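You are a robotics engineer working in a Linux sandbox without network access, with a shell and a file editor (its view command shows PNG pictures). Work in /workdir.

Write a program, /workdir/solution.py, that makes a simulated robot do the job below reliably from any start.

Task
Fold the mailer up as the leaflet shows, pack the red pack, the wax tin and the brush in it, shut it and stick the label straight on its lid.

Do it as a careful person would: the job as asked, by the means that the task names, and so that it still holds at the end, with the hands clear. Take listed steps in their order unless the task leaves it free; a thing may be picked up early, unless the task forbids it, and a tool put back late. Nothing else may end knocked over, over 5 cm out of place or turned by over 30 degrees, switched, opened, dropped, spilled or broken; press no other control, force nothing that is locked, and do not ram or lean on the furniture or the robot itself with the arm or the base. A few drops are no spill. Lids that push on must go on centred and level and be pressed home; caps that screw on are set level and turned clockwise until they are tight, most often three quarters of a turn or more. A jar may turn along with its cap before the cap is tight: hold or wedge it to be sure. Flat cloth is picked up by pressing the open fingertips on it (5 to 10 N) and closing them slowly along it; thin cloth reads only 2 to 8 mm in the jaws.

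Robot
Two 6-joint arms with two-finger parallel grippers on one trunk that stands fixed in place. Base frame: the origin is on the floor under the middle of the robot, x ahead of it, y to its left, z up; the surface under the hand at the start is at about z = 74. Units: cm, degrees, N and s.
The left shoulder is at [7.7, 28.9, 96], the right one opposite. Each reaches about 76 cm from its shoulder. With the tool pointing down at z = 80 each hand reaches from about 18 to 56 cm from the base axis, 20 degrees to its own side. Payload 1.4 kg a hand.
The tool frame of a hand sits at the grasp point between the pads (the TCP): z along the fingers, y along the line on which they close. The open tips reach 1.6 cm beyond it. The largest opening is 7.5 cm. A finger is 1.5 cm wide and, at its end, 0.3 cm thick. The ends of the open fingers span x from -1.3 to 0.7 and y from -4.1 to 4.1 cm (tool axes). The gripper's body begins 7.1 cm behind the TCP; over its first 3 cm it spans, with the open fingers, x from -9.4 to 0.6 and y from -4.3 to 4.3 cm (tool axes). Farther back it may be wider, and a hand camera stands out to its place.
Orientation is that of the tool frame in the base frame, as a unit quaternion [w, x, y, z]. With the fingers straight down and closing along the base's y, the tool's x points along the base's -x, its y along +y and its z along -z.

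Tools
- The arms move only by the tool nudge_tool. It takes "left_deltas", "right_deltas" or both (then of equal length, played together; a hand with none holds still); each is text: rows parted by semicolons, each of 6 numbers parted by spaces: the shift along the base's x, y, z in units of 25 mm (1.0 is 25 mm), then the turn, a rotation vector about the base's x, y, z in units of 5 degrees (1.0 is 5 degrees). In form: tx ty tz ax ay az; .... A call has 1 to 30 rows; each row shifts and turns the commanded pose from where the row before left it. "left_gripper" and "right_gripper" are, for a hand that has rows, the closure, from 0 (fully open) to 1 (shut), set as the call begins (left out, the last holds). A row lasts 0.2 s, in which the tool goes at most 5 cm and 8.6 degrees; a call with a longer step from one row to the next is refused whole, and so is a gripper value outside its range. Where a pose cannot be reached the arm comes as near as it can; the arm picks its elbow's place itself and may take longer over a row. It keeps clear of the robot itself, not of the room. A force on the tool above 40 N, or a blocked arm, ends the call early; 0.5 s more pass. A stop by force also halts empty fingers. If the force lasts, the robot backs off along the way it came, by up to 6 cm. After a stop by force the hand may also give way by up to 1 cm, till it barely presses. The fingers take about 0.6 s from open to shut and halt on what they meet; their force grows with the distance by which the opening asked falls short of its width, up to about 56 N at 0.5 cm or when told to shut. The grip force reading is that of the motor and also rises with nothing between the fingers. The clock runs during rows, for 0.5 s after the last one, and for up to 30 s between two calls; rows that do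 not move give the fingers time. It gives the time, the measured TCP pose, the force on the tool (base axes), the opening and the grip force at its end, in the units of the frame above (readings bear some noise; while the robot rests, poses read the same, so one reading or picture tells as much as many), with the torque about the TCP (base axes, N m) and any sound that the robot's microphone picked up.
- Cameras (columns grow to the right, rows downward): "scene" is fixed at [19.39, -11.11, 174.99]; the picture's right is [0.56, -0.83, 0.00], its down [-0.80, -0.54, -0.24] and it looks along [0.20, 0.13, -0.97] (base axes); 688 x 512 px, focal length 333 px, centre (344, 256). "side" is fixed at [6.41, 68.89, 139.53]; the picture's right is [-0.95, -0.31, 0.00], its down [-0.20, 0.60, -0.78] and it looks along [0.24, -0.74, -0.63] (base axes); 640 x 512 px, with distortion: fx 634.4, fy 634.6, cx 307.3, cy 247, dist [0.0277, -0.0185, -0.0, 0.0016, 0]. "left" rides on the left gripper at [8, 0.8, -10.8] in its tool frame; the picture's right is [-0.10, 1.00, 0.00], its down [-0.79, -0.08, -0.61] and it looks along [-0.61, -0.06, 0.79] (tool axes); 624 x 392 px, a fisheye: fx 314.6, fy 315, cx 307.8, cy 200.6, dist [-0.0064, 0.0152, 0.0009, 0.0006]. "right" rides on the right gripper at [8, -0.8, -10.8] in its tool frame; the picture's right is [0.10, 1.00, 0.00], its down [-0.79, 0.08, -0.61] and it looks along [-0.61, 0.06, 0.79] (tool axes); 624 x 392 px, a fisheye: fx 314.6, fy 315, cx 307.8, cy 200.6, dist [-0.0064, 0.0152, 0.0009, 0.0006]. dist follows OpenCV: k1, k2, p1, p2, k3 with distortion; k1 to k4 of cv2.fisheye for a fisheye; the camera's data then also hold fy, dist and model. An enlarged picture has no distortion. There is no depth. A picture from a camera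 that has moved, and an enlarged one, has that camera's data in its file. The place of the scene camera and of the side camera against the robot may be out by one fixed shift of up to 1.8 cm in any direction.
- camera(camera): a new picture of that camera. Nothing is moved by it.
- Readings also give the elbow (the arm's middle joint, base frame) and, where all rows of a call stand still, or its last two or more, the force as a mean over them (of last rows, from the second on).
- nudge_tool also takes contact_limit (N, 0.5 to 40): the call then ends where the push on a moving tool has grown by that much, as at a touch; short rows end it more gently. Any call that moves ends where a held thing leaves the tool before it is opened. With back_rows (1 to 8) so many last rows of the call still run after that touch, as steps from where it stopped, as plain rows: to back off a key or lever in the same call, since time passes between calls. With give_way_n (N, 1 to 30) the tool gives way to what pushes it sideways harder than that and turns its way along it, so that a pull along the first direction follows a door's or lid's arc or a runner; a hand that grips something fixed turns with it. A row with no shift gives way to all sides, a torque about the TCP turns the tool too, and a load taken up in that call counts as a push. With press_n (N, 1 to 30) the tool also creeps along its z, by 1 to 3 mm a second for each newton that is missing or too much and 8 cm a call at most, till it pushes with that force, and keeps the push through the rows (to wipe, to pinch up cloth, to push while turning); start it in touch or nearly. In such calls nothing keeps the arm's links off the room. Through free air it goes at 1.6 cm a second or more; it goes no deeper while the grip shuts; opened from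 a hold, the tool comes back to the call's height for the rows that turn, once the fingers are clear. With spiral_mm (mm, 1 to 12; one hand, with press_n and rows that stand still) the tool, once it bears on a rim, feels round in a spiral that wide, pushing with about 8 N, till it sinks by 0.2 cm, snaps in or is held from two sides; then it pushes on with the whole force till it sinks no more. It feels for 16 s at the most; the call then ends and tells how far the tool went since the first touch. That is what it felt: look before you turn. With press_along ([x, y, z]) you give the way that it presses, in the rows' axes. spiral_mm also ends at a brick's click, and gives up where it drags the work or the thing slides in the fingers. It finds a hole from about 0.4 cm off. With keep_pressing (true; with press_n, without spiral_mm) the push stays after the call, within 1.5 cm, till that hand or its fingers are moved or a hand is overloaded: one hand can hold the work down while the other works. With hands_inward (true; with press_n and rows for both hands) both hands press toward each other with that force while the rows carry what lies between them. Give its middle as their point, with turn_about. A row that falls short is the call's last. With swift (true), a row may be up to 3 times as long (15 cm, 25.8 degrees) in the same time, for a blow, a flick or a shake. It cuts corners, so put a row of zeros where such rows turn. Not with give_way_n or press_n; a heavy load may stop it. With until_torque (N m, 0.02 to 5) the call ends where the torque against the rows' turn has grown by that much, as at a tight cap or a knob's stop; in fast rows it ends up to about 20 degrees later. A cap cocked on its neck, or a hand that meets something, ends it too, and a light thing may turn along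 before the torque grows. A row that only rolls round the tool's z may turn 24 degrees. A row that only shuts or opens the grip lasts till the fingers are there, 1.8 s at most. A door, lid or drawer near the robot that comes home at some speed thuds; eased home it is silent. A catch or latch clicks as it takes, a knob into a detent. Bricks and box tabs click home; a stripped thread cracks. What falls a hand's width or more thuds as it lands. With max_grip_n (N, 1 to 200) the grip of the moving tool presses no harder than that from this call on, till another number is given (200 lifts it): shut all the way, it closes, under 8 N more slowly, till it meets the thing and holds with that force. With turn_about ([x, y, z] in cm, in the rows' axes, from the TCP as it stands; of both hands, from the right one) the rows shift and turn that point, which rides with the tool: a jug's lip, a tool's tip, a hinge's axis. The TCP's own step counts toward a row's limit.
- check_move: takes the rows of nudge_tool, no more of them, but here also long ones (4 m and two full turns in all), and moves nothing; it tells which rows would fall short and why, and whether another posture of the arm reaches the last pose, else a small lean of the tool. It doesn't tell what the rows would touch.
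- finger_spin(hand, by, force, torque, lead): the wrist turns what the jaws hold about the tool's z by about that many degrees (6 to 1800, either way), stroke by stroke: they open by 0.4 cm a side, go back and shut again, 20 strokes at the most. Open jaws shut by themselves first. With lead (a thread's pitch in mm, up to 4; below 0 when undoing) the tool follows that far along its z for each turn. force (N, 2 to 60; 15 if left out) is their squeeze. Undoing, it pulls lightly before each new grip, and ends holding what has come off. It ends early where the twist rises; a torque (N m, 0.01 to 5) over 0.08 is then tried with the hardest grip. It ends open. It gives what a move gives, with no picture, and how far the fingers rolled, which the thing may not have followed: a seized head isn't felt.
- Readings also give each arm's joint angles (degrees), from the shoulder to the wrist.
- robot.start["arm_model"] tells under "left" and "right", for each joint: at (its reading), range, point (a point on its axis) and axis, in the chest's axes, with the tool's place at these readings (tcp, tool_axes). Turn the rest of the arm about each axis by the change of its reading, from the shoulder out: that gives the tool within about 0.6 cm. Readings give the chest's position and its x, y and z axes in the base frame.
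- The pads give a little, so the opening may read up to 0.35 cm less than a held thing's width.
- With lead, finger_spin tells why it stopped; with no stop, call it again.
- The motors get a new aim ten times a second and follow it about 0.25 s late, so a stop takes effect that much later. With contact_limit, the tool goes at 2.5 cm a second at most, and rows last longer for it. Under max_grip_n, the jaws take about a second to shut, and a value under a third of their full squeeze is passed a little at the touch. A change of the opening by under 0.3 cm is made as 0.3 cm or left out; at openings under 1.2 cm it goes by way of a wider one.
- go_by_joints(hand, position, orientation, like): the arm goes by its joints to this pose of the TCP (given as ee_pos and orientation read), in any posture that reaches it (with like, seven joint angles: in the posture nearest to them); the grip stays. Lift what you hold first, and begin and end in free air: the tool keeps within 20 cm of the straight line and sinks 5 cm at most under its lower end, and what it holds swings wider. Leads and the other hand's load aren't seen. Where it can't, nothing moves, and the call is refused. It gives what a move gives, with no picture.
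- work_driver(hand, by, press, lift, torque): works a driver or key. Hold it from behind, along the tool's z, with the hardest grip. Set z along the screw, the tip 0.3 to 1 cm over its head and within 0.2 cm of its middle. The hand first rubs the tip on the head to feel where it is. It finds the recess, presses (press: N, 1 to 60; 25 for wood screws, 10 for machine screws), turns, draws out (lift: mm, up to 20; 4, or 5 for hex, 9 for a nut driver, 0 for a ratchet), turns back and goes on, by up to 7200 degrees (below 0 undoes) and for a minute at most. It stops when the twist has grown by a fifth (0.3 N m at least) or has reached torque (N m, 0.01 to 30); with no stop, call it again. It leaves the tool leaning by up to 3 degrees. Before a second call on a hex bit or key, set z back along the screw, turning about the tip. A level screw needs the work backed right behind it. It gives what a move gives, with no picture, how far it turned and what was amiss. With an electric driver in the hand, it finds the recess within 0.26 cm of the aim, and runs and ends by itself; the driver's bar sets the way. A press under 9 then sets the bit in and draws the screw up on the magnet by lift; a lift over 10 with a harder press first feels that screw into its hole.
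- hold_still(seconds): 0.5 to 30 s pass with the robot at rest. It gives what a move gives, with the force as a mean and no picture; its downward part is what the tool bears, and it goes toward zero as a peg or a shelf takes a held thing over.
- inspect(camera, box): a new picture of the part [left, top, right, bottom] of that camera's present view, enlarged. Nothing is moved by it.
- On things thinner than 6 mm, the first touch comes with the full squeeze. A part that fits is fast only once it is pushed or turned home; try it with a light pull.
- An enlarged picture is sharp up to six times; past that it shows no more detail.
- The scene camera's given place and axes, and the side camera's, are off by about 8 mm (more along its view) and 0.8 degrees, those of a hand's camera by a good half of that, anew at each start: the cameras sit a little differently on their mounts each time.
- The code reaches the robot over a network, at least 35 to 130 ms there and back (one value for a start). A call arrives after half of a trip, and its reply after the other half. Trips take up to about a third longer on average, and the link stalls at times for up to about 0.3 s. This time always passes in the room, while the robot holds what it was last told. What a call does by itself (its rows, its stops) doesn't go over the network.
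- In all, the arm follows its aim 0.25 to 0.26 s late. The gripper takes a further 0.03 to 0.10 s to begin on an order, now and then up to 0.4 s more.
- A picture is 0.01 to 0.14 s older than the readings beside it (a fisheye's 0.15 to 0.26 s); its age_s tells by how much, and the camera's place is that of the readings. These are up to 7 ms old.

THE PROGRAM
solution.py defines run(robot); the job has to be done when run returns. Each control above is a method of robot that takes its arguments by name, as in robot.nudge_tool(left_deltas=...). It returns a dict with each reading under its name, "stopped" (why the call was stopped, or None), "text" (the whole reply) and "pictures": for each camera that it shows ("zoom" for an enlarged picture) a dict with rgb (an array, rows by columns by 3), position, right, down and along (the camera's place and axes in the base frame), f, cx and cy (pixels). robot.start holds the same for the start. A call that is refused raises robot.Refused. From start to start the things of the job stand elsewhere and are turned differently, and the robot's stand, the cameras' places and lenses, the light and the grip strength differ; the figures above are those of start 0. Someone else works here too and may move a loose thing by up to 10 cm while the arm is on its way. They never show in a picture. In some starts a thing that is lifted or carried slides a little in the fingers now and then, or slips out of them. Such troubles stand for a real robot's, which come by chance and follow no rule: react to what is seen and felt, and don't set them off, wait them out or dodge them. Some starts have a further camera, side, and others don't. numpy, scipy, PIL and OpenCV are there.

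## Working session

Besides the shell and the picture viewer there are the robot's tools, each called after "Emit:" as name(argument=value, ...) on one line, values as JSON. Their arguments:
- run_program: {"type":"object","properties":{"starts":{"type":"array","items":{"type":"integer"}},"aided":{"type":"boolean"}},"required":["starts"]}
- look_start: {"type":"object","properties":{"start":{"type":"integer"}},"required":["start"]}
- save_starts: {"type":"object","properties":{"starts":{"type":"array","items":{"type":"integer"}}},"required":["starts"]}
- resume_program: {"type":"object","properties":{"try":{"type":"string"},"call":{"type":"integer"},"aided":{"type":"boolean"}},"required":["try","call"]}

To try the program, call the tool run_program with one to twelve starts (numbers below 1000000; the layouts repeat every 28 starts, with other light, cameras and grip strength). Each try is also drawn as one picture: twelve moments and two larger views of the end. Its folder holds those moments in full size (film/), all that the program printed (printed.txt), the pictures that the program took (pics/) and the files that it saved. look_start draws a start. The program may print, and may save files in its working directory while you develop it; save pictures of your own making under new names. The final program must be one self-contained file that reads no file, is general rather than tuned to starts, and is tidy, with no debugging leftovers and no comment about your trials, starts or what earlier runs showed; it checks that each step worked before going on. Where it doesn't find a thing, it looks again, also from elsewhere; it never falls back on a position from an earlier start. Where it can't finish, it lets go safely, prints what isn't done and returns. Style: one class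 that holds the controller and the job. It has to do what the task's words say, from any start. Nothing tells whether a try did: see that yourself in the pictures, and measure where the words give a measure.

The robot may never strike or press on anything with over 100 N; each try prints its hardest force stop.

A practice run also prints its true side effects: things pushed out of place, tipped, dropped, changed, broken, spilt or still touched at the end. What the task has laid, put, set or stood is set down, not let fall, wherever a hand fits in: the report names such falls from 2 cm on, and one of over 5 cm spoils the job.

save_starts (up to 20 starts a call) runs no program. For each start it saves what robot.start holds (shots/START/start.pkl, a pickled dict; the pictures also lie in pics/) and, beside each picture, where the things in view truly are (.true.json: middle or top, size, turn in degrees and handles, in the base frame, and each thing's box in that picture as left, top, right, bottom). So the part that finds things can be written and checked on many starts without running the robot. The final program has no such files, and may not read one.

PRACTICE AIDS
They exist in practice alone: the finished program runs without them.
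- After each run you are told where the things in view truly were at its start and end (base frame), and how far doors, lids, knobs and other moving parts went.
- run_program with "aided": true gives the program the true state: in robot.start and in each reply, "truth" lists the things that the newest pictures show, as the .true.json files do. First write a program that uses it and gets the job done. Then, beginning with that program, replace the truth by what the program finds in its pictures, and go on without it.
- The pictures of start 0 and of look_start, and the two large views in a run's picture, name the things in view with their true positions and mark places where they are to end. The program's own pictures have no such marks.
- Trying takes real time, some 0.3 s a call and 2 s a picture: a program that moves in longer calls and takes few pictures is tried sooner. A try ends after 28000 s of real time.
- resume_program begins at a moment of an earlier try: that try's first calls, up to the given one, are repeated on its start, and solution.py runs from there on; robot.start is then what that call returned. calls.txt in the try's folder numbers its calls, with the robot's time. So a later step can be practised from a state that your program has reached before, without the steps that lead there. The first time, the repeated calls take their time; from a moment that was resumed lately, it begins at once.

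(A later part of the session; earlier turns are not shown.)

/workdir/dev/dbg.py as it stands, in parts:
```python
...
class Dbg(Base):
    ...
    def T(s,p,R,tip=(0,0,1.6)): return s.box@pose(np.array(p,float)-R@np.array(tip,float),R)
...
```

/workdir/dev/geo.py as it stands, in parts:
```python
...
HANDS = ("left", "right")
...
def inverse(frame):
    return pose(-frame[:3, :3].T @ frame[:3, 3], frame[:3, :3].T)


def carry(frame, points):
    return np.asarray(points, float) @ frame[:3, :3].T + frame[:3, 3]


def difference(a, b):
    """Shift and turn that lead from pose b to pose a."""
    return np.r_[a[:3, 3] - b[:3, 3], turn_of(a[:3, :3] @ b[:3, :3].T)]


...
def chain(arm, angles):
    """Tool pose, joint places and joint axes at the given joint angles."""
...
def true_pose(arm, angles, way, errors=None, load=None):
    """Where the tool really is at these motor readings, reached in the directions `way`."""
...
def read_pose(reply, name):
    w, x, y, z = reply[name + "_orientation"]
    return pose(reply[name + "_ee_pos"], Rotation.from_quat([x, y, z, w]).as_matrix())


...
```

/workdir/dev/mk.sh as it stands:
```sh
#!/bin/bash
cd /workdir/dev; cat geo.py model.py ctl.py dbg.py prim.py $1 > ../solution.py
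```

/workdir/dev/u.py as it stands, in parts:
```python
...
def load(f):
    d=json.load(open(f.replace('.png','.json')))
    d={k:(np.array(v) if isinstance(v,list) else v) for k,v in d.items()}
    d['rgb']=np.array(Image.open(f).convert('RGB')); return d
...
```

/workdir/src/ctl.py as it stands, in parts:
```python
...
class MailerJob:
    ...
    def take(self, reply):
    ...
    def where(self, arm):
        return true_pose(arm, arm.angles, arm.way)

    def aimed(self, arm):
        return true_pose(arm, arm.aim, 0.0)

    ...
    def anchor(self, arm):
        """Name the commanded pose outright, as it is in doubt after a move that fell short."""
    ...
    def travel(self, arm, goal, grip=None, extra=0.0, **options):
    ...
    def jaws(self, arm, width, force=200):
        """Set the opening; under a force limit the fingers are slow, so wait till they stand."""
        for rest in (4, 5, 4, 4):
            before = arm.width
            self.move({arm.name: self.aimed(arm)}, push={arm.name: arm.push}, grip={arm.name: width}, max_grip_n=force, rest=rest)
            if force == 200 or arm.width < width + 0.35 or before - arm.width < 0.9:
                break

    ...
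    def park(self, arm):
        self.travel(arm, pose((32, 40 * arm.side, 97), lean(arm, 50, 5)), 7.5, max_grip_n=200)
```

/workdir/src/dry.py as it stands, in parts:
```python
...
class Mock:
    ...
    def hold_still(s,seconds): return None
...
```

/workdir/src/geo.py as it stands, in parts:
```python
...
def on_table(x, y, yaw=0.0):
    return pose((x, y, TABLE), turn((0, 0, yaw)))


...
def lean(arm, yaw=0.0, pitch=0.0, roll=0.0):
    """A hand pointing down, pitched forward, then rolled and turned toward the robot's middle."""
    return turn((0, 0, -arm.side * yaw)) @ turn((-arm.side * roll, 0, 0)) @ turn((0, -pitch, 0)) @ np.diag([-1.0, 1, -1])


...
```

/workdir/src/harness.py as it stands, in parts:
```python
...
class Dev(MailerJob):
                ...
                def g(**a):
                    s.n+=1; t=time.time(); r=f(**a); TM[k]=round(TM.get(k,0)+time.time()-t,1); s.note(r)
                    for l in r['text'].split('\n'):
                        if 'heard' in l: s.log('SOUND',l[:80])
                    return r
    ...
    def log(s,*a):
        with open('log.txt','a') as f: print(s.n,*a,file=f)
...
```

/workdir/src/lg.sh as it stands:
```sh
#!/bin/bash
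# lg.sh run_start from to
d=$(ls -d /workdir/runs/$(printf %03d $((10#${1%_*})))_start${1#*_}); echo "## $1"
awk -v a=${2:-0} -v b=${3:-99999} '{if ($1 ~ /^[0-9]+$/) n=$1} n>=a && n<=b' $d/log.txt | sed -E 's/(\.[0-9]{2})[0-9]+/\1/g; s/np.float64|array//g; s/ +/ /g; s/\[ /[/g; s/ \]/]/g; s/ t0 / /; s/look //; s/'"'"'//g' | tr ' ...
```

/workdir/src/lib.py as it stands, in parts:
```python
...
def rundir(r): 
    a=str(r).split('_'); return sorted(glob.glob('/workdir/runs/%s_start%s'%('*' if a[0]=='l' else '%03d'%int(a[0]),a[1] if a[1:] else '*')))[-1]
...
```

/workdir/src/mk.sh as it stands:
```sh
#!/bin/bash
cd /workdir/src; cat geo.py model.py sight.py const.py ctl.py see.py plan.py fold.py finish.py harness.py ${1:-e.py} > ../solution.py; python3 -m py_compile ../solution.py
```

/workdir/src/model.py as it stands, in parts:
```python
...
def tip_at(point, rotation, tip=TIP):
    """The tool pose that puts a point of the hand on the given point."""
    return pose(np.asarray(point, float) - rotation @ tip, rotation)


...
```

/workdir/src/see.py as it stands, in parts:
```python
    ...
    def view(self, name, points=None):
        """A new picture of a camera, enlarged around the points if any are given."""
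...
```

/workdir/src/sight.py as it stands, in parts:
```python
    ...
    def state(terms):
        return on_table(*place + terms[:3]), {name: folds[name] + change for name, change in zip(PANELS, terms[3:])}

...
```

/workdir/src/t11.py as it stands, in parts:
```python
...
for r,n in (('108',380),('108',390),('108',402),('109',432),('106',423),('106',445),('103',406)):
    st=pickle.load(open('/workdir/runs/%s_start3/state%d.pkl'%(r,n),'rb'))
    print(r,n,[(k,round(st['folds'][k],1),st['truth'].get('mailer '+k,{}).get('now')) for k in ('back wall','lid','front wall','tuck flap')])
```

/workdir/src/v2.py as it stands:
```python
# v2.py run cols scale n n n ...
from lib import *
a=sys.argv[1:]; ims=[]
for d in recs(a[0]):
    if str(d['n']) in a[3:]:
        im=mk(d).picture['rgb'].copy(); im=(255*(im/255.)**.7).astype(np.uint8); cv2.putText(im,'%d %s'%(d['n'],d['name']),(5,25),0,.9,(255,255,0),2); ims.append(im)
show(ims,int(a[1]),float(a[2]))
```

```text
truly, at the end (base frame, cm): mailer middle [43.5, -5.8, 74.1], turned -108.0 degrees; red pack middle [45.1, -0.7, 75.1], turned -111.0 degrees; mailer inside top [43.9, -5.9, 74.3], turned -108.0 degrees; wax tin middle [42.7, -5.0, 75.1], turned -123.0 degrees; brush middle [41.8, -10.6, 75.2], turned -109.0 degrees; label middle [43.0, -4.9, 80.4], turned -108.0 degrees; label feeder middle [30.1, 44.6, 77.7], turned -85.0 degrees; mailer right wall top middle [40.6, -14.9, 80.4], turned to 93.5 degrees (shut 90.0, open 0.0); mailer right outer wall middle [40.5, -15.2, 77.3], turned to 89.6 degrees (shut 90.0, open 0.0); mailer right front ear middle [37.5, -13.9, 77.2], turned to 89.5 degrees (shut 90.0, open 0.0); mailer right back ear middle [43.5, -15.8, 77.1], turned to 89.5 degrees (shut 90.0, open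 0.0); mailer right inner wall middle [40.7, -14.5, 77.3], turned to 85.9 degrees (shut 90.0, open 0.0); mailer right lid wing middle [41.1, -13.6, 78.0], turned to 103.2 degrees (shut 90.0, open 0.0); mailer lid middle [43.5, -5.8, 80.2], turned to 91.2 degrees (shut 90.0, open 0.0); mailer back wall middle [48.8, -7.5, 77.3], turned to 91.2 degrees (shut 90.0, open 0.0); mailer front wall middle [38.1, -4.1, 77.3], turned to 89.2 degrees (shut 90.0, open 0.0)
truly, parts that move: mailer left outer wall turns from 90 (shut) to 0 (open) degrees: -0 at the start, -0 to 90.4 on the way, 89.6 at the end; mailer left back ear turns from 90 (shut) to 0 (open) degrees: 0 at the start, 0 to 171.3 on the way, 89.5 at the end; mailer left wall top turns from 90 (shut) to 0 (open) degrees: 0 at the start, 0 to 99.3 on the way, 91.6 at the end; mailer right wall top turns from 90 (shut) to 0 (open) degrees: 0 at the start, 0 to 98.8 on the way, 93.5 at the end; mailer left inner wall turns from 90 (shut) to 0 (open) degrees: 0 at the start, 0 to 106 on the way, 87.7 at the end; mailer right inner wall turns from 90 (shut) to 0 (open) degrees: 0 at the start, 0 to 100.3 on the way, 85.9 at the end; mailer back wall turns from 90 (shut) to 0 (open) degrees: -0 at the start, -0 to 92.5 on the way, 91.2 at the end; mailer left front ear turns from 90 (shut) to 0 (open) degrees: -0 at the start, -14.9 to 172 on the way, 89.5 at the end
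975 2029
{'nudge_tool': 1774.1, 'camera': 150.2, 'inspect': 29.7, 'tr': 1} 65
```

```bash
cd /workdir/src; cat > tr.sh <<'EOF'
#!/bin/bash
# tr.sh run : troubles and stage ends
for d in $(ls -d /workdir/runs/$(printf %03d $((10#$1)))_start* | sort -V); do echo -n "## ${d##*start}: "; awk '{if ($1 ~ /^[0-9]+$/) n=$1} /Trouble/{sub(/ *Trouble /,""); gsub(/the |hand does not hold what it should/,""); if(length($0)>62) $0=substr($0,1,48) ".." $NF; printf "%s %s|", n, $0} /DONE/{printf "%s %s|", $1, toupper($3)} /STOP/{gsub(/[\x27,]/,""); printf "%s|", $0}' $d/log.txt | sed -E 's/ +/ /g'; echo; done
EOF
chmod +x tr.sh; ./tr.sh 120
```

```text
## 0: 63 MEASURING|86 FINDING|122 wax tin could not be moved make_room|172 wax tin could not be moved make_room|666 stopped in row 2 (right hand): force on tool pas..send|667 STOP 131.0 117.0 [fold_right_side fold_side seat_tabs go move]|709 stopped in row 2 (right hand): force on tool pas..send|710 STOP 132.0 116.0 [fold_right_side fold_side seat_tabs go move]|738 right seat_tabs|738 mailer cannot be made out look|793 mailer cannot be made out look|824 left hand out of reach, approached as far as arm..send|824 STOP 30.0 83.0 [retry fold_right_side arrange slide travel]|992 stopped in row 2 (right hand): force on tool pas..send|993 STOP 124.0 113.0 [fold_right_side fold_side seat_tabs go move]|1021 right seat_tabs|1051 right seat_tabs|
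## 1: 63 MEASURING|86 FINDING|623 left seat_tabs|658 left seat_tabs|709 FOLDING|778 no clear way for right arm to [ 34. -33. 79.] travel|778 no clear way for right arm to [ 34. -33. 79.] travel|778 no clear way for right arm to [ 34. -33. 79.] travel|778 no clear way for right arm to [ 35. -33. 79.] travel|778 brush could not be moved retry|808 brush could not be moved retry|
## 2: 63 MEASURING|86 FINDING|619 stopped in row 2 (right hand): force on tool pas..send|620 STOP 130.0 109.0 [fold_right_side fold_side seat_tabs go move]|700 right side is not locked fold_right_side|739 right arm cannot reach [53. 0. 80.] [33. 74. 25..go|790 mailer cannot be made out look|919 stopped in row 2 (right hand): force on tool pas..send|920 STOP 125.0 118.0 [fold_right_side fold_side seat_tabs go move]|964 right seat_tabs|964 mailer cannot be made out look|
## 4:  right arm cannot reach [46. 3. 87.] travel|61 MEASURING|84 FINDING|498 stopped in row 2 (right hand): force on tool pas..send|499 STOP 134.0 115.0 [fold_right_side fold_side seat_tabs go move]|557 stopped in row 2 (right hand): force on tool pas..send|558 STOP 134.0 113.0 [fold_right_side fold_side seat_tabs go move]|602 right side is not locked fold_right_side|637 mailer cannot be made out look|637 mailer cannot be made out look|662 left hand out of reach, approached as far as arm..send|662 STOP 23.0 79.0 [fold_right_side square_up stand_back take_ear travel]|743 right seat_tabs|782 right seat_tabs|821 right seat_tabs|869 right seat_tabs|
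## 5: 63 MEASURING|86 FINDING|547 left seat_tabs|583 left seat_tabs|619 left seat_tabs|655 left seat_tabs|662 left side is not locked fold_left_side|731 FOLDING|744 right carry_item|755 right carry_item|766 right carry_item|777 right carry_item|788 right carry_item|799 right carry_item|
## 6:  left arm cannot reach [50. 9. 87.] travel| right arm cannot reach [51. 0. 87.] travel|59 MEASURING|82 FINDING|457 stopped in row 2 (right hand): force on tool pas..send|458 STOP 132.0 112.0 [fold_right_side fold_side seat_tabs go move]|539 left seat_tabs|575 left seat_tabs|611 left seat_tabs|647 left seat_tabs|654 left side is not locked fold_left_side|657 left hand out of reach, approached as far as arm..send|657 STOP 43.0 132.0 [withdraw <lambda> let_go go move]|721 FOLDING|786 PACKING|933 lid is not shut insist|
## 7: 63 MEASURING|86 FINDING|502 left seat_tabs|538 left seat_tabs|574 left seat_tabs|610 left seat_tabs|617 left side is not locked fold_left_side|620 left hand out of reach, approached as far as arm..send|620 STOP 35.0 138.0 [withdraw <lambda> let_go go move]|669 stopped in row 2 (left hand): force on tool pass..send|669 STOP 99.0 136.0 [fold_left_side fold_side seat_tabs go move]|683 FOLDING|696 right carry_item|707 right carry_item|718 right carry_item|729 right carry_item|
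## 8: 63 MEASURING|86 FINDING|609 stopped in row 2 (right hand): force on tool pas..send|610 STOP 125.0 122.0 [fold_right_side fold_side seat_tabs go move]|669 left seat_tabs|705 left seat_tabs|741 left seat_tabs|777 left seat_tabs|784 left side is not locked fold_left_side|787 left hand out of reach, approached as far as arm..send|787 STOP 19.0 142.0 [withdraw <lambda> let_go go move]|846 FOLDING|859 right carry_item|870 right carry_item|881 right carry_item|892 right carry_item|
## 10: 63 MEASURING|86 FINDING|469 FOLDING|482 right carry_item|493 right carry_item|504 right carry_item|515 right carry_item|526 right carry_item|537 right carry_item|548 right carry_item|559 right carry_item|559 red pack could not be moved retry|581 right carry_item|592 right carry_item|
## 11:  right arm cannot reach [49. 0. 87.] travel|61 MEASURING|84 FINDING|540 stopped in row 2 (left hand): force on tool pass..send|541 STOP 112.0 133.0 [fold_left_side fold_side seat_tabs go move]|665 stopped in row 2 (left hand): force on tool pass..send|666 STOP 111.0 133.0 [fold_left_side fold_side seat_tabs go move]|673 left side is not locked fold_left_side|704 right take_side|721 right take_side|
## 14:  no clear way for left arm to [30. 24. 86.] travel|61 MEASURING|84 FINDING|722 left seat_tabs|757 left seat_tabs|792 left seat_tabs|828 left seat_tabs|835 left side is not locked fold_left_side|838 left hand out of reach, approached as far as arm..send|838 STOP 40.0 128.0 [withdraw <lambda> let_go go move]|896 FOLDING|953 PACKING|1055 SHUTTING|1087 left hand out of reach, approached as far as arm..send|1087 STOP 126.0 27.0 [label retry fetch_label go move]|1090 left hand out of reach, approached as far as arm..send|1090 STOP 126.0 27.0 [withdraw <lambda> let_go go move]|1094 right hand out of reach,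 approached as far as ar..send|1094 STOP 126.0 25.0 [withdraw <lambda> let_go go move]|1168 left arm cannot reach [40. -5. 88.] [ 52. 22. 1..go|
## 19: 63 MEASURING|86 FINDING|642 FOLDING|656 no clear way for right arm to [ 38. -38. 84.] travel|748 PACKING|861 SHUTTING|973 LABELLING|
```

```bash
cd /workdir/src; ./lg.sh 120_10 469 510; ./lg.sh 120_5 731 760; grep -h -A1 "there" ../runs/120_start{19,14,6,10}/log.txt | grep -v '^--' | cut -d' ' -f2- | tr '\n' '|' | sed 's/there //g; s/held right //g; s/  */ /g'; echo; ./lg.sh 120_5 470 590; ./lg.sh 120_4 425 560
```

```text
## 120_10
469 [40.8 -6.3 -2.5] |469 DONE folding the mailer|473 [40.8 -6.3 -2.5] |480 there red pack 0.89 [0.4 -0.1]|482 held right 0.0| Trouble the right hand does not hold what it should carry_item|491 there red pack 0.89 [0.5 -0.1]|493 held right 0.0| Trouble the right hand does not hold what it should carry_item|502 there red pack 0.89 [0.2 0.]|504 held right 0.0| Trouble the right hand does not hold what it should carry_item|
## 120_5
731 [41. -2.7 -1.1] |731 DONE folding the mailer|735 [41. -2.7 -1.1] |742 there red pack 0.79 [-0.2 0.]|744 held right 0.0| Trouble the right hand does not hold what it should carry_item|753 there red pack 0.87 [0.4 -0.1]|755 held right 0.0| Trouble the right hand does not hold what it should carry_item|
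brush 0.69 [0. 0.]|3.29|wax tin 0.65 [1. 0.1]|4.87|red pack 0.94 [0.2 0.2]|4.37|red pack 0.92 [ 0.1 -0.2]|4.4|red pack 0.88 [0. 0.]|4.4|wax tin 0.67 [ 1. -0.1]|4.87|brush 0.65 [-0.1 -0.2]|3.29|wax tin 0.59 [-0.2 1.3]|wax tin 0.57 [0. 1.2]|wax tin 0.58 [-0.2 1.4]|wax tin 0.7 [0.2 0.8]|4.88|brush 0.64 [0. 0.4]|3.31|red pack 0.91 [-0.2 0.2]|4.46|red pack 0.89 [-0.1 0. ]|4.41|wax tin 0.69 [ 0.9 -0.1]|4.86|brush 0.66 [ 0. -0.1]|3.29|brush 0.68 [-0.1 0. ]|3.3|red pack 0.92 [0.1 0.1]|4.42|wax tin 0.7 [ 0.8 -0.2]|4.91|brush 0.68 [-0.1 0. ]|3.3|red pack -0.0 [ 0. -16.]|red pack 0.91 [ 0.1 -0.2]|4.39|red pack 0.89 [ 0.4 -0.1]|0.0|red pack 0.89 [ 0.5 -0.1]|0.0|red pack 0.89 [0.2 0. ]|0.0|red pack 0.89 [ 0.5 -0.2]|0.0|red pack 0.89 [ 0.8 -0.1]|0.0|red pack 0.89 [ 0.4 -0.1]|0.0|red pack 0.89 [ 0.6 -0.3]|0.0|red pack 0.89 [ 0.3 -0.2]|0.0|red pack 0.89 [0.6 0. ]|0.0|red pack 0.89 [ 0.5 -0.1]|0.0|
## 120_5
478 curled 0.23 0.0 [39.4 -2.2 2.9] LFE=92 RBE=90 RFE=94 RIW=40 ROW=90 RWT=89|494 held right 1.37|495 squeezed 0.99|497 SOUND heard: click, click|504 [39.6 -2.2 2.9] RFE=90 RIW=100 RWT=80 s0.81|511 [42. -3.5 5.9] FW=88|514 held right 0.87|519 [42. -3.6 5.9] s0.82|531 curled 0.0 0.87 [42.9 -4.8 2.9] LIW=11 LOW=34 LWT=12|547 held left 0.23| Trouble the left hand does not hold what it should seat_tabs|554 [43. -3.6 2.9] t1 BW=88 LFE=98 LIW=0 LOW=25 LWT=0 s0.84|566 curled 0.0 0.87 [42.2 -3.9 4.9] LOW=40|583 held left 0.46| Trouble the left hand does not hold what it should seat_tabs|590 [43. -3.7 2.9] t1 LBE=117 LOW=30|
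## 120_4
427 level 41.0|427 held right 0.2|434 [40.3 1.5 1.8] BW=87 RBE=88|434 miss 87 1.57|438 [39.9 1.4 1.8] BW=90|438 miss 88.57 -1.24|454 [39.9 1.4 0.8] LFE=90|458 held left 0.23|465 [39.9 1.4 0.8] LBE=90|476 curled 0.23 0.0 [39.9 1.7 0.8] RFE=94 RIW=65 ROW=90 RWT=66|493 held right 1.38|494 squeezed 0.95|498 no click 0.23 0.9 [40.2 2.1 0.8] FW=81 RFE=90 RIW=120 RWT=60| Trouble stopped in row 2 (right hand): the force on the tool passed its limit at 43 N (the readings are from send|499 STOP 134.0 115.0 [fold_right_side, fold_side, seat_tabs, go, move]|506 [40.1 1.8 0.8] RIW=72 ROW=52 RWT=36 RWT?62/36|516 held right 1.4|517 squeezed 0.93|521 no click 0.23 0.9 [40.4 2.3 1.8] RIW=119 ROW=90 RWT=60|523 held right 1.1|524 squeezed 0.9|528 no click 0.23 0.88 [40.3 2.2 0.8] |530 held right 0.95|531 squeezed 0.9|535 no click 0.23 0.88 [40.3 2.2 1.8] |542 [40.2 1.8 0.8] RIW=72 ROW=52 RWT=36 RWT?51/36|552 held right 1.4|553 squeezed 0.93|557 no click 0.23 0.9 [40.4 2.3 1.8] RIW=119 ROW=90 RWT=61| Trouble stopped in row 2 (right hand): the force on the tool passed its limit at 42 N (the readings are from send|558 STOP 134.0 113.0 [fold_right_side, fold_side, seat_tabs, go, move]|
```

```bash
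cd /workdir/src; sed -n '477,484p' ../runs/120_start10/calls.txt | cut -c1-260; python3 v2.py 120_10 3 0.6 480 491; cp ../tmp/a.png ../tmp/b.png; python3 v2.py 120_5 3 0.6 517 518 530; python3 -c "
import cv2
a,b=cv2.imread('/workdir/tmp/a.png'),cv2.imread('/workdir/tmp/b.png'); w=max(a.shape[1],b.shape[1])
cv2.imwrite('/workdir/tmp/a.png',cv2.vconcat([cv2.copyMakeBorder(x,0,0,0,w-x.shape[1],0) for x in (b,a)]))"
```

```text
477 831.5 s nudge_tool
478 832.7 s nudge_tool
479 833.9 s nudge_tool
480 834.0 s camera
481 836.1 s nudge_tool
482 842.1 s nudge_tool
483 844.0 s nudge_tool
484 845.8 s nudge_tool
```

View /workdir/tmp/a.png

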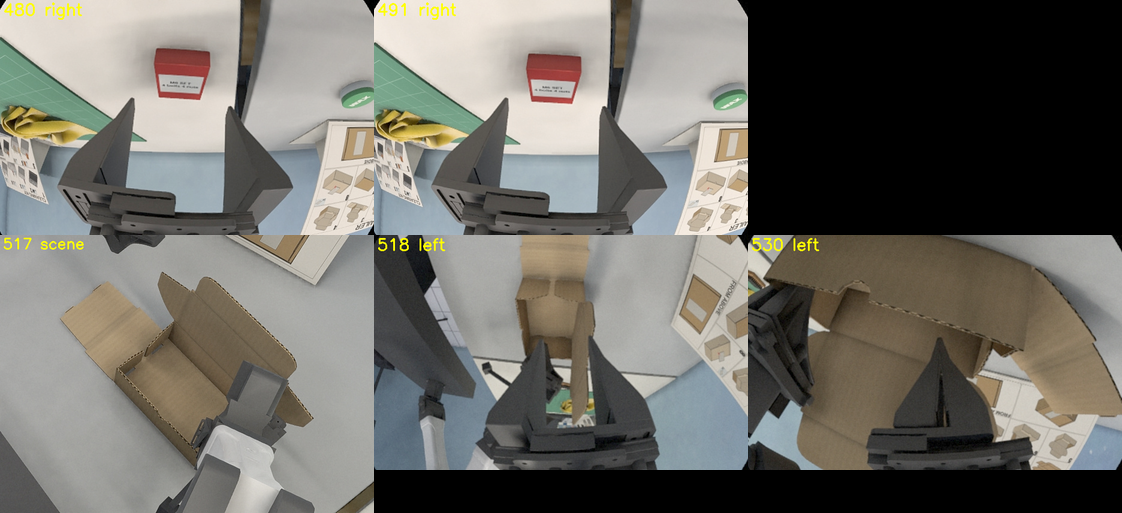

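```bash
cd /workdir/src; for s in 1 5 6 7 8 10 11 14 19; do echo -n "#$s "; grep -B2 "curled 0.0 " ../runs/120_start$s/log.txt | grep -v "^--" | grep -v Trouble | sed -E 's/ +/ /g; s/\[ /[/; s/ t0//; s/curled 0.0 //; s/look //; s/held right/H/; s/ s0\.[0-9]+//; s/ [A-Z]+\?[-0-9\/]+//g' | awk '/ H /{k=3} k>0{printf "%s|",$0; k--}'; echo; done
```

```text
#1 590 H 0.86|595 [39.2 -23.7 9.9] |607 0.86 [39.5 -24.6 7.9] LIW=9 LOW=29 LWT=10|
#5 514 H 0.87|519 [42. -3.6 5.9]|531 0.87 [42.9 -4.8 2.9] LIW=11 LOW=34 LWT=12|677 H 0.87|682 [39.4 -2.8 -0.1] t1 RIW=102|691 0.87 [39.1 -3. -0.1] LBE=90 LFE=91 LIW=30 LOW=88 LWT=98|
#6 506 H 0.86|511 [39.4 -2.9 0.2] t1 |523 0.88 [39.6 -4.2 -1.8] LIW=7 LOW=20 LWT=8 ROW=90|671 H 0.86|676 [39.8 -3.1 -1.8] ERR [0. 0.9 -0.5]|685 0.86 [39.8 -3.2 -1.8] LBE=90 LIW=34 LOW=88 LWT=98|
#7 469 H 0.86|474 [39.4 -8.5 0.2] t1 ERR [-0.4 -0.6 -0.2]|486 0.86 [39.5 -9.7 -0.8] LIW=7 LOW=36 LWT=8 ROW=90|633 H 0.86|638 [40.3 -9.2 -2.8]|647 0.86 [40.2 -9.4 -2.8] LBE=90 LFE=90 LIW=33 LOW=89 LWT=98|
#8 636 H 0.86|641 [38.8 -13.1 0. ] |653 0.86 [39.3 -13.7 -2. ] LIW=8 LOW=28 LWT=8|800 H 0.86|805 [39.5 -13.2 -3. ]|814 0.86 [39.5 -13.4 -3. ] LBE=91 LIW=30 LOW=89 LWT=98|
#10 422 H 0.86|427 [39. -5.9 0.5] t1 |436 0.86 [39.1 -6.2 -0.5] LIW=28 LOW=88 LWT=98|
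#11 498 H 0.85|503 [38.7 -4.8 -0.8] |513 0.85 [38.9 -5.1 -1.8] FW=88 LIW=32 LOW=90 LWT=97 RBE=90|
#14 689 H 0.86|694 [39.4 -2.7 0.5] |706 0.86 [39.9 -3.9 -2.5] LIW=8 LOW=23 LWT=9|851 H 0.86|856 [40.1 -2.2 -1.5] |865 0.86 [40.2 -2.3 -1.5] LBE=91 LFE=90 LIW=28 LOW=88 LWT=98|
#19 593 H 0.84|598 [38.8 -3.1 0. ] BW=90|609 0.87 [39. -3.6 0. ] LIW=30 LOW=89 LWT=98 ROW=90|
```

```bash
cd /workdir/src; cat > t14.py <<'EOF'
from lib import *
import re
for r in sys.argv[1:]:
    d=rundir(r); print('#',r,end=' '); last={h:np.zeros(6) for h in HANDS}
    for n in sorted(int(re.findall(r'state(\d+)',f)[0]) for f in glob.glob(d+'/state*.pkl')):
        S=pickle.load(open(d+'/state%d.pkl'%n,'rb'))
        for h,a in S['arms'].items():
            e=difference(chain(a,a.angles)[0],chain(a,a.aim)[0])
            if not a.push.any() and chain(a,a.angles)[0][2,3]>88 and np.abs((e-last[h])/np.repeat([1,3.5],3)).max()>1: print(n,h[0],e.round(1),a.adrift,end='|'); last[h]=e
    print()
EOF
python3 t14.py 120_5 120_7 120_14 120_10 | sed -E 's/ +/ /g'; ls ../runs/120_start5 | grep -v state; grep -v "nudge_tool$\|camera$\|inspect$" ../runs/120_start5/calls.txt | head
```

```text
# 120_5 511 l [ 3.1 -2.1 3.2 -8.1 3. 3.3] False|674 l [ 0.1 -0.2 -0.1 0.2 -0.1 -0.2] False|731 r [ 2.2 1.1 2.2 5.1 0.7 -1.6] False|
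# 120_7 466 l [ 3.2 -1.3 2.7 -8.5 1.2 3.3] False|509 l [ 3.3 -1.3 4.1 -9.9 -1. 3.1] False|630 l [ 0.1 -0.1 0.1 -0.1 -0.3 -0.3] False|683 r [ 2.7 0.6 2.4 7.3 0.8 -1.5] False|
# 120_14 686 l [ 3.7 -1.4 4. -10.2 0.6 1.9] False|764 l [ 3.8 -1.5 5.2 -11. -1.4 1.6] False|848 l [-0.1 0. -0.2 -0.1 -0.5 -0.1] False|1086 r [ 0.5 -2.2 0.7 2.5 3.3 -1.1] True|1102 r [ 0.1 -0.2 0.1 -0. -0.5 -0.2] False|
# 120_10 469 r [ 2.3 0.7 1.9 5.9 0.8 -1.4] False|
calls.txt
film
film.png
log.txt
pics
printed.txt
solution.py
start.pkl
views.pkl
669 1165.2 s go_by_joints/workdir/src/t14.py:6: DeprecationWarning: Pickle, copy, and deepcopy support will be removed from itertools in Python 3.14.
  S=pickle.load(open(d+'/state%d.pkl'%n,'rb'))
```

```bash
cd /workdir/src; cat > e1.py <<'EOF'
def go(robot):
    s=Dev(robot); L,R=s.left,s.right; s.things['label feeder']=on_table(47,40); s.box=on_table(42,9)
    s.park(L); T=lambda z:tip_at((42,-36,74+z),lean(R,0,40)); seen=set()
    for press,idle,wait in ((8,0,0),(8,1,0),(14,0,0),(14,1,0),(8,1,25),(22,0,0)):
        s.travel(R,T(4),0); s.go(R,T(0.5),3,press); lead=difference(R.command,read_pose(s.reply,'right')); p0=read_pose(s.reply,'right')
        if idle: s.go(L,s.aimed(L))
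        if wait: s.take(s.robot.hold_still(seconds=wait))
        f=s.reply['right_force']
        s.go(R,s.where(R),rest=0); d=difference(read_pose(s.reply,'right'),p0)
        s.go(R,T(5)); print(press,idle,wait,'lead',lead.round(1),f,'jump',d.round(1),'off',difference(s.where(R),s.aimed(R)).round(1)); s.anchor(R)
EOF
./mk.sh e1.py
```

```text
(no output)
```

Emit:
run_program(starts=[3], aided=true)

```text
start 3: the program ran to its end; ended at 85 s after 35 calls; force stops 0; side effects: none; picture: runs/121_start3/film.png
truly, at the start (base frame, cm): mailer middle [42.1, 8.6, 74.2], turned -94.0 degrees; red pack middle [34.1, -25.9, 74.8], turned -70.0 degrees; mailer inside top [42.5, 8.6, 74.3], turned -94.0 degrees; wax tin middle [60.7, -16.7, 74.8], turned -27.0 degrees; brush middle [45.8, -23.2, 74.9], turned 109.0 degrees; label middle [43.4, 37.8, 81.5], turned -65.0 degrees; mailer front wall middle [33.3, 9.3, 74.2], turned to 0.0 degrees (shut 90.0, open 0.0); mailer left front ear middle [34.3, 21.2, 74.2], turned to -0.0 degrees (shut 90.0, open 0.0); mailer right inner wall middle [40.6, -11.2, 74.2], turned to 0.0 degrees (shut 90.0, open 0.0); mailer right front ear middle [32.5, -2.7, 74.2], turned to -0.0 degrees (shut 90.0, open 0.0); mailer right wall top middle [40.8, -7.8, 74.2], turned to 0.0 degrees (shut 90.0, open 0.0); mailer right outer wall middle [41.1, -4.3, 74.2], turned to -0.0 degrees (shut 90.0, open 0.0); mailer left outer wall middle [43.1, 21.6, 74.2], turned to -0.0 degrees (shut 90.0, open 0.0); mailer left wall top middle [43.3, 25.1, 74.2], turned to 0.0 degrees (shut 90.0, open 0.0); mailer left inner wall middle [43.6, 28.5, 74.2], turned to 0.0 degrees (shut 90.0, open 0.0); mailer right back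 ear middle [49.8, -4.0, 74.1], turned to 0.0 degrees (shut 90.0, open 0.0)
truly, at the end (base frame, cm): mailer middle [42.1, 8.6, 74.2], turned -94.0 degrees; red pack middle [34.1, -25.9, 74.8], turned -70.0 degrees; mailer inside top [42.5, 8.6, 74.3], turned -94.0 degrees; wax tin middle [60.7, -16.7, 74.8], turned -27.0 degrees; brush middle [45.8, -23.2, 74.9], turned 109.0 degrees; label middle [43.4, 37.8, 81.5], turned -65.0 degrees; mailer right inner wall middle [40.6, -11.2, 74.2], turned to 0.0 degrees (shut 90.0, open 0.0); label feeder middle [47.1, 39.5, 77.7], turned -65.0 degrees; mailer right wall top middle [40.8, -7.8, 74.2], turned to 0.0 degrees (shut 90.0, open 0.0); mailer left inner wall middle [43.6, 28.5, 74.2], turned to 0.0 degrees (shut 90.0, open 0.0); mailer left wall top middle [43.3, 25.1, 74.2], turned to 0.0 degrees (shut 90.0, open 0.0); mailer left front ear middle [34.3, 21.2, 74.2], turned to -0.0 degrees (shut 90.0, open 0.0); mailer right outer wall middle [41.1, -4.3, 74.2], turned to -0.0 degrees (shut 90.0, open 0.0); mailer left outer wall middle [43.1, 21.6, 74.2], turned to -0.0 degrees (shut 90.0, open 0.0); mailer right back ear middle [49.8, -4.0, 74.1], turned to 0.0 degrees (shut 90.0, open 0.0); mailer right front ear middle [32.5, -2.7, 74.2], turned to -0.0 degrees (shut 90.0, open 0.0)
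truly, parts that move: mailer front wall turns from 90 (shut) to 0 (open) degrees: 0 at the start, 0 to 0 on the way, 0 at the end; mailer left front ear turns from 90 (shut) to 0 (open) degrees: -0 at the start, -0 to -0 on the way, -0 at the end; mailer right inner wall turns from 90 (shut) to 0 (open) degrees: 0 at the start, 0 to 0 on the way, 0 at the end; mailer right front ear turns from 90 (shut) to 0 (open) degrees: -0 at the start, -0 to -0 on the way, -0 at the end; mailer right wall top turns from 90 (shut) to 0 (open) degrees: 0 at the start, 0 to 0 on the way, 0 at the end; mailer right outer wall turns from 90 (shut) to 0 (open) degrees: -0 at the start, -0 to -0 on the way, -0 at the end; mailer left outer wall turns from 90 (shut) to 0 (open) degrees: -0 at the start, -0 to -0 on the way, -0 at the end; mailer left wall top turns from 90 (shut) to 0 (open) degrees: 0 at the start, 0 to 0 on the way, 0 at the end
8 0 0 lead [-1.2  0.5 -0.9  1.1  2.2  0.4] [0.6, 0.0, 5.2] jump [-0.2 -0.1 -0.1 -0.2  0.4 -0.1] off [ 0.1 -0.1  0.2  0.1 -0.3 -0.1]
8 1 0 lead [-1.6  0.8 -1.1  1.8  3.2  0.2] [-0.8, -1.4, 5.0] jump [-0.2 -0.1 -0.1 -0.4  0.5 -0.4] off [ 0.1  0.   0.2 -0.1 -0.6  0.1]
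14 0 0 lead [-3.1  1.6 -1.7  3.7  6.   0.4] [1.3, -3.5, 6.8] jump [-0.3 -0.3 -0.1 -0.5  0.4 -0.3] off [ 0.1 -0.1  0.2 -0.1 -0.5  0. ]
14 1 0 lead [-3.1  1.6 -1.6  3.5  6.1  0.3] [0.5, -3.2, 6.6] jump [-0.4 -0.4 -0.1 -0.6  0.7 -0.5] off [ 0.1 -0.1  0.2 -0.2 -0.4  0.2]
8 1 25 lead [-1.6  0.8 -1.2  1.9  3.2 -0. ] [1.6, -0.7, 5.9] jump [-0.1 -0.1 -0.1 -0.3  0.3 -0.1] off [ 0.4  0.   0.2 -0.2 -0.7 -0. ]
22 0 0 lead [-5.8  2.3 -2.6  5.2 11.6  0.3] [-0.9, -4.7, 18.0] jump [ 0.3 -0.3  0.2 -0.5 -0.6 -0.2] off [ 0.1 -0.   0.1 -0.  -0.4 -0.1]
{'nudge_tool': 28.5, 'go_by_joints': 2.3, 'hold_still': 12.1} 1
```

```bash
cd /workdir/src; cat > t13.py <<'EOF'
from lib import *
import re,warnings; warnings.simplefilter('ignore')
for r,h,lo,hi in (('120_5','left',455,512),('120_10','right',420,470)):
    d=rundir(r); print('#',r)
    for n in sorted(int(re.findall(r'state(\d+)',f)[0]) for f in glob.glob(d+'/state*.pkl')):
        if lo<n<hi:
            a=pickle.load(open(d+'/state%d.pkl'%n,'rb'))['arms'][h]; m=chain(a,a.angles)[0]
            print(n,'cmd-meas',difference(a.command,m).round(1),'meas-aim',difference(m,chain(a,a.aim)[0]).round(1),a.push.round(),a.width,a.angles.round())
EOF
python3 t13.py | sed -E 's/ +/ /g'; sed -n '497,511p' ../runs/120_start5/calls.txt | tr '\n' '|'
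```

```text
# 120_5
468 cmd-meas [-4.3 3.5 -4.2 6.7 10.3 -1. ] meas-aim [ 0. -0. -0.1 -0.2 -0.2 -0.7] [ -0. -0. -10.] 0.23 [ 44. 31. 128. -13. 117. 41.]
478 cmd-meas [-3.1 2.1 -3. 5.4 7.4 -1.6] meas-aim [ 0.1 -0.1 0. 0.6 -0.3 -0.1] [-0. -0. -8.] 0.23 [ 45. 31. 127. -12. 118. 41.]
504 cmd-meas [-3.4 2. -3.2 5.5 7.9 -2.2] meas-aim [ 0.4 -0. 0.3 0.5 -0.8 0.5] [-0. -0. -8.] 0.23 [ 44. 31. 127. -12. 118. 42.]
511 cmd-meas [-2.9 2.1 -3.2 7.6 -2.4 -3.6] meas-aim [ 3.1 -2.1 3.2 -8.1 3. 3.3] [0. 0. 0.] 3.53 [ 18. 24. 79. 66. 68. -54.]
# 120_10
427 cmd-meas [-2.4 -1.1 -1.4 -1.7 5.1 0.6] meas-aim [ 0. 0. 0. 0.8 -0.1 0.2] [-0. -0. -8.] 0.86 [ 29. 21. 134. -1. 105. 25.]
436 cmd-meas [-2.5 -0.8 -1.8 -2.2 5.9 0. ] meas-aim [-0. -0. 0. -0.4 0. -0. ] [-0. -0. -8.] 0.86 [ 29. 21. 134. 0. 106. 25.]
462 cmd-meas [-2.6 -0.6 -1.9 -1.8 6.3 1.1] meas-aim [ 0.2 -0.2 0.1 -0.7 -0.4 -1.2] [-0. -0. -8.] 0.86 [ 29. 21. 134. 0. 107. 26.]
469 cmd-meas [-2.1 -0.8 -1.9 -5.2 -0.3 1.5] meas-aim [ 2.3 0.7 1.9 5.9 0.8 -1.4] [0. 0. 0.] 3.46 [ 4. 19. 89. 71. 71. -74.]
497 869.4 s nudge_tool|498 871.4 s nudge_tool|499 873.7 s nudge_tool|500 875.5 s nudge_tool|501 879.4 s nudge_tool|502 879.5 s inspect|503 879.5 s camera|504 879.6 s camera|505 882.1 s nudge_tool|506 883.8 s nudge_tool|507 885.6 s nudge_tool|508 890.8 s nudge_tool|509 890.8 s inspect|510 890.9 s camera|511 891.0 s camera|
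```

```bash
cd /workdir/src; cat > e1.py <<'EOF'
def go(robot):
    s=Dev(robot); L,R=s.left,s.right; s.things['label feeder']=on_table(47,40); s.box=on_table(42,9)
    s.park(L); T=lambda z:tip_at((45.8,-23.2,74+z),lean(R,19,40))
    for press,mode in ((8,0),(16,0),(16,1),(16,2),(16,3),(8,3),(24,0)):
        s.travel(R,T(4),7); s.go(R,T(0.3),3,2); s.jaws(R,0); w=R.width; s.go(R,T(0.5),3,press); lead=difference(R.command,read_pose(s.reply,'right')); p0=read_pose(s.reply,'right'); f=[s.reply['right_force'][2]]
        if mode==1: s.go(L,s.aimed(L))
        if mode==2: s.jaws(L,0,14); s.jaws(L,5); s.view('right')
        if mode==3:
            for k in range(3): s.go(L,s.aimed(L)); time.sleep(20)
            s.go(L,s.aimed(L))
        f.append(s.reply['right_force'][2])
        s.go(R,s.where(R),rest=0); d=difference(read_pose(s.reply,'right'),p0); s.jaws(R,7)
        s.go(R,T(5)); print(press,mode,w,'lead',lead.round(1),f,'jump',d[:3].round(1),'off',difference(s.where(R),s.aimed(R))[:3].round(1)); s.anchor(R)
    s.travel(R,T(4),7); s.go(R,T(0.3),3,2); s.jaws(R,0); s.go(R,T(0.5),3,16); R.aim=R.angles.copy(); R.adrift=True; s.anchor(R); print(R.adrift,R.width,difference(s.where(R),s.aimed(R)).round(1),s.reply['right_force'],s.reply['text'][:200])
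EOF
./mk.sh e1.py
```

```text
(no output)
```

Emit:
run_program(starts=[3], aided=true)

```text
start 3: the program ran to its end; ended at 256 s after 74 calls; force stops 0; side effects: none; picture: runs/122_start3/film.png
truly, at the start (base frame, cm): mailer middle [42.1, 8.6, 74.2], turned -94.0 degrees; red pack middle [34.1, -25.9, 74.8], turned -70.0 degrees; mailer inside top [42.5, 8.6, 74.3], turned -94.0 degrees; wax tin middle [60.7, -16.7, 74.8], turned -27.0 degrees; brush middle [45.8, -23.2, 74.9], turned 109.0 degrees; label middle [43.4, 37.8, 81.5], turned -65.0 degrees; mailer front wall middle [33.3, 9.3, 74.2], turned to 0.0 degrees (shut 90.0, open 0.0); mailer left front ear middle [34.3, 21.2, 74.2], turned to -0.0 degrees (shut 90.0, open 0.0); mailer right inner wall middle [40.6, -11.2, 74.2], turned to 0.0 degrees (shut 90.0, open 0.0); mailer right front ear middle [32.5, -2.7, 74.2], turned to -0.0 degrees (shut 90.0, open 0.0); mailer right wall top middle [40.8, -7.8, 74.2], turned to 0.0 degrees (shut 90.0, open 0.0); mailer right outer wall middle [41.1, -4.3, 74.2], turned to -0.0 degrees (shut 90.0, open 0.0); mailer left outer wall middle [43.1, 21.6, 74.2], turned to -0.0 degrees (shut 90.0, open 0.0); mailer left wall top middle [43.3, 25.1, 74.2], turned to 0.0 degrees (shut 90.0, open 0.0); mailer left inner wall middle [43.6, 28.5, 74.2], turned to 0.0 degrees (shut 90.0, open 0.0); mailer right back ear middle [49.8, -4.0, 74.1], turned to 0.0 degrees (shut 90.0, open 0.0)
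truly, at the end (base frame, cm): mailer middle [42.1, 8.6, 74.2], turned -94.0 degrees; red pack middle [34.1, -25.9, 74.8], turned -70.0 degrees; mailer inside top [42.5, 8.6, 74.3], turned -94.0 degrees; wax tin middle [60.7, -16.7, 74.8], turned -27.0 degrees; brush middle [49.5, -21.5, 74.9], turned 90.0 degrees; label middle [43.4, 37.8, 81.5], turned -65.0 degrees; mailer right inner wall middle [40.6, -11.2, 74.2], turned to 0.0 degrees (shut 90.0, open 0.0); mailer right wall top middle [40.8, -7.8, 74.2], turned to 0.0 degrees (shut 90.0, open 0.0); mailer right outer wall middle [41.1, -4.3, 74.2], turned to -0.0 degrees (shut 90.0, open 0.0); mailer right back ear middle [49.8, -4.0, 74.1], turned to 0.0 degrees (shut 90.0, open 0.0); mailer right front ear middle [32.5, -2.7, 74.2], turned to -0.0 degrees (shut 90.0, open 0.0); mailer right lid wing middle [58.7, -3.7, 74.2], turned to 0.0 degrees (shut 90.0, open 0.0); label feeder middle [47.1, 39.5, 77.7], turned -65.0 degrees; mailer left inner wall middle [43.6, 28.5, 74.2], turned to 0.0 degrees (shut 90.0, open 0.0); mailer left wall top middle [43.3, 25.1, 74.2], turned to 0.0 degrees (shut 90.0, open 0.0); mailer left front ear middle [34.3, 21.2, 74.2], turned to -0.0 degrees (shut 90.0, open 0.0)
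truly, parts that move: mailer front wall turns from 90 (shut) to 0 (open) degrees: 0 at the start, 0 to 0 on the way, 0 at the end; mailer left front ear turns from 90 (shut) to 0 (open) degrees: -0 at the start, -0 to -0 on the way, -0 at the end; mailer right inner wall turns from 90 (shut) to 0 (open) degrees: 0 at the start, 0 to 0 on the way, 0 at the end; mailer right front ear turns from 90 (shut) to 0 (open) degrees: -0 at the start, -0 to -0 on the way, -0 at the end; mailer right wall top turns from 90 (shut) to 0 (open) degrees: 0 at the start, 0 to 0 on the way, 0 at the end; mailer right outer wall turns from 90 (shut) to 0 (open) degrees: -0 at the start, -0 to -0 on the way, -0 at the end; mailer left outer wall turns from 90 (shut) to 0 (open) degrees: -0 at the start, -0 to -0 on the way, -0 at the end; mailer left wall top turns from 90 (shut) to 0 (open) degrees: 0 at the start, 0 to 0 on the way, 0 at the end
8 0 3.29 lead [-4.2 -0.5 -2.6 -1.1  9.3  0.1] [5.9, 5.9] jump [ 0.2 -0.1  0.2] off [0.3 0.1 0.5]
16 0 3.29 lead [-8.2 -1.  -4.6 -2.6 17.7 -0.2] [11.4, 11.4] jump [0.4 0.  0.4] off [0.3 0.1 0.4]
16 1 3.29 lead [-8.2 -1.2 -4.5 -3.  17.5 -0. ] [12.2, 10.3] jump [0.4 0.1 0.4] off [0.4 0.2 0.6]
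16 2 3.29 lead [-8.2 -1.3 -4.6 -3.2 18.1 -0.6] [10.5, 10.2] jump [ 0.4 -0.1  0.4] off [ 0.3 -0.   0.4]
16 3 0.0 lead [-8.  -1.1 -4.5 -2.8 17.1 -0.1] [12.3, 13.0] jump [ 0.4 -0.1  0.4] off [0.4 0.3 0.4]
8 3 0.0 lead [-4.  -0.5 -2.6 -1.1  8.6 -0.2] [8.3, 8.5] jump [0.1 0.1 0.2] off [0.4 0.3 0.5]
24 0 0.0 lead [-11.7  -1.7  -5.7  -4.   24.4  -0.1] [21.5, 21.5] jump [ 0.8 -0.1  0.7] off [0.1 0.4 0.2]
False 0.0 [ 0.4 -0.   0.3  0.1 -0.9 -0. ] [4.0, -0.5, -1.7] time_s: 255.6
left_ee_pos: [32.05, 40.04, 97.22]
left_orientation: [0.041, 0.423, 0.905, -0.018]
left_force: [3.5, -0.3, 1.7]
left_ft_torque: [0.01, 0.06, 0.02]
left_gripper_width: 4.93
left_finger_fo
{'nudge_tool': 153.1, 'go_by_joints': 3.9, 'camera': 0.7} 1
```

```bash
cd /workdir/src; cat > t13.py <<'EOF'
from lib import *
import re,warnings; warnings.simplefilter('ignore')
for st in (0,2,4,6,8,11,7,19,10):
    d=rundir('120_%d'%st); print('\n#',st,end=' '); k=0; h='right'
    for l in open(d+'/log.txt'):
        w=l.split()
        if w[1]=='curled': h='left' if w[2]=='0.0' else 'right'
        if w[1]=='squeezed': print('sq',w[2],end=' ')
        if 'click,' in l or 'heard: click' in l: print('CLICK',end=' | ')
        if w[1] in('curled','no') and w[0].isdigit():
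            S=pickle.load(open(d+'/state%s.pkl'%w[0],'rb')); T=S['truth']; a=S['arms'][h]; g=lambda n:round(T['mailer '+n]['now'])
            if w[1]=='curled' and g(h+' outer wall')<60: continue
            print(w[0],w[1][0],h[0],[g(n) for n in('front wall','back wall',h+' outer wall',h+' wall top',h+' inner wall')],*[carry(inverse(S['G']@S['tbox'])@true_pose(a,a.angles,a.way),(0.3,0,1.55)).round(1)]*(w[1]=='no'),end=' | '); k+=w[1]=='no'
            if k>3: break
EOF
python3 t13.py | sed -E 's/ +/ /g; s/,//g'
```

```text
# 0 sq 0.33 658 n r [86 92 0 32 -1] [-1.9 -9.4 1.2] | sq 0.3 666 n r [86 92 0 32 -1] [-2. -9.4 1.1] | sq 0.3 701 n r [86 92 1 34 0] [-2. -9.5 1. ] | sq 0.3 709 n r [86 92 1 34 0] [-2.2 -9.7 0.8] | 
# 2 562 c r [82 92 90 22 111] | sq 0.93 582 n r [82 92 90 60 119] [-3. -9.5 1.4] | sq 0.9 589 n r [82 92 90 61 119] [-3.8 -9.5 0.3] | sq 0.88 596 n r [82 92 90 62 118] [-4. -9.6 0.2] | sq 0.88 619 n r [82 91 90 60 120] [-2.7 -9.4 1.1] | 
# 4 476 c r [79 90 90 66 65] | sq 0.95 498 n r [81 90 90 60 120] [-2.1 -9.5 1.4] | sq 0.93 521 n r [81 90 90 60 119] [-2.1 -9.4 1.2] | sq 0.9 528 n r [81 90 90 61 119] [-2.5 -9.5 0.6] | sq 0.9 535 n r [81 90 90 61 118] [-3.1 -9.6 0.2] | 
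# 6 440 c r [85 87 88 94 33] | sq 1.41 457 n r [85 87 90 70 110] [-2.4 -9.3 2. ] | sq 0.95 CLICK | 685 c l [88 86 88 98 34] | sq 1.54 702 n l [88 86 90 75 105] [-2.1 9.6 2.3] | CLICK | sq 0.9 
# 8 590 c r [83 87 90 87 41] | sq 0.93 609 n r [83 87 90 79 101] [-2.9 -9.2 1. ] | CLICK | 814 c l [88 86 89 98 30] | sq 0.99 CLICK | 
# 11 462 c r [85 43 87 88 42] | sq 1.88 CLICK | 513 c l [88 34 90 97 32] | sq 1.88 533 n l [88 34 90 80 101] [-2.5 9.6 2.2] | sq 0.92 540 n l [88 34 90 86 94] [-2.8 9.5 1.1] | sq 0.94 573 n l [89 33 90 89 92] [-1.7 9.6 1.5] | sq 0.9 580 n l [89 33 90 92 88] [-2.5 9.6 0.4] | 
# 7 426 c r [87 89 88 98 29] | sq 1.68 447 n r [87 89 90 74 106] [-2.1 -9.5 2.2] | CLICK | sq 0.91 647 c l [88 86 89 98 33] | sq 1.73 668 n l [88 86 90 76 104] [-2.5 9.6 2.4] | CLICK | 
# 19 558 c r [86 91 88 97 33] | sq 1.86 CLICK | 609 c l [88 90 89 98 30] | sq 0.96 CLICK | 
# 10 387 c r [85 87 88 93 36] | sq 1.74 CLICK | 436 c l [88 88 88 98 28] | sq 0.96 CLICK | 
```

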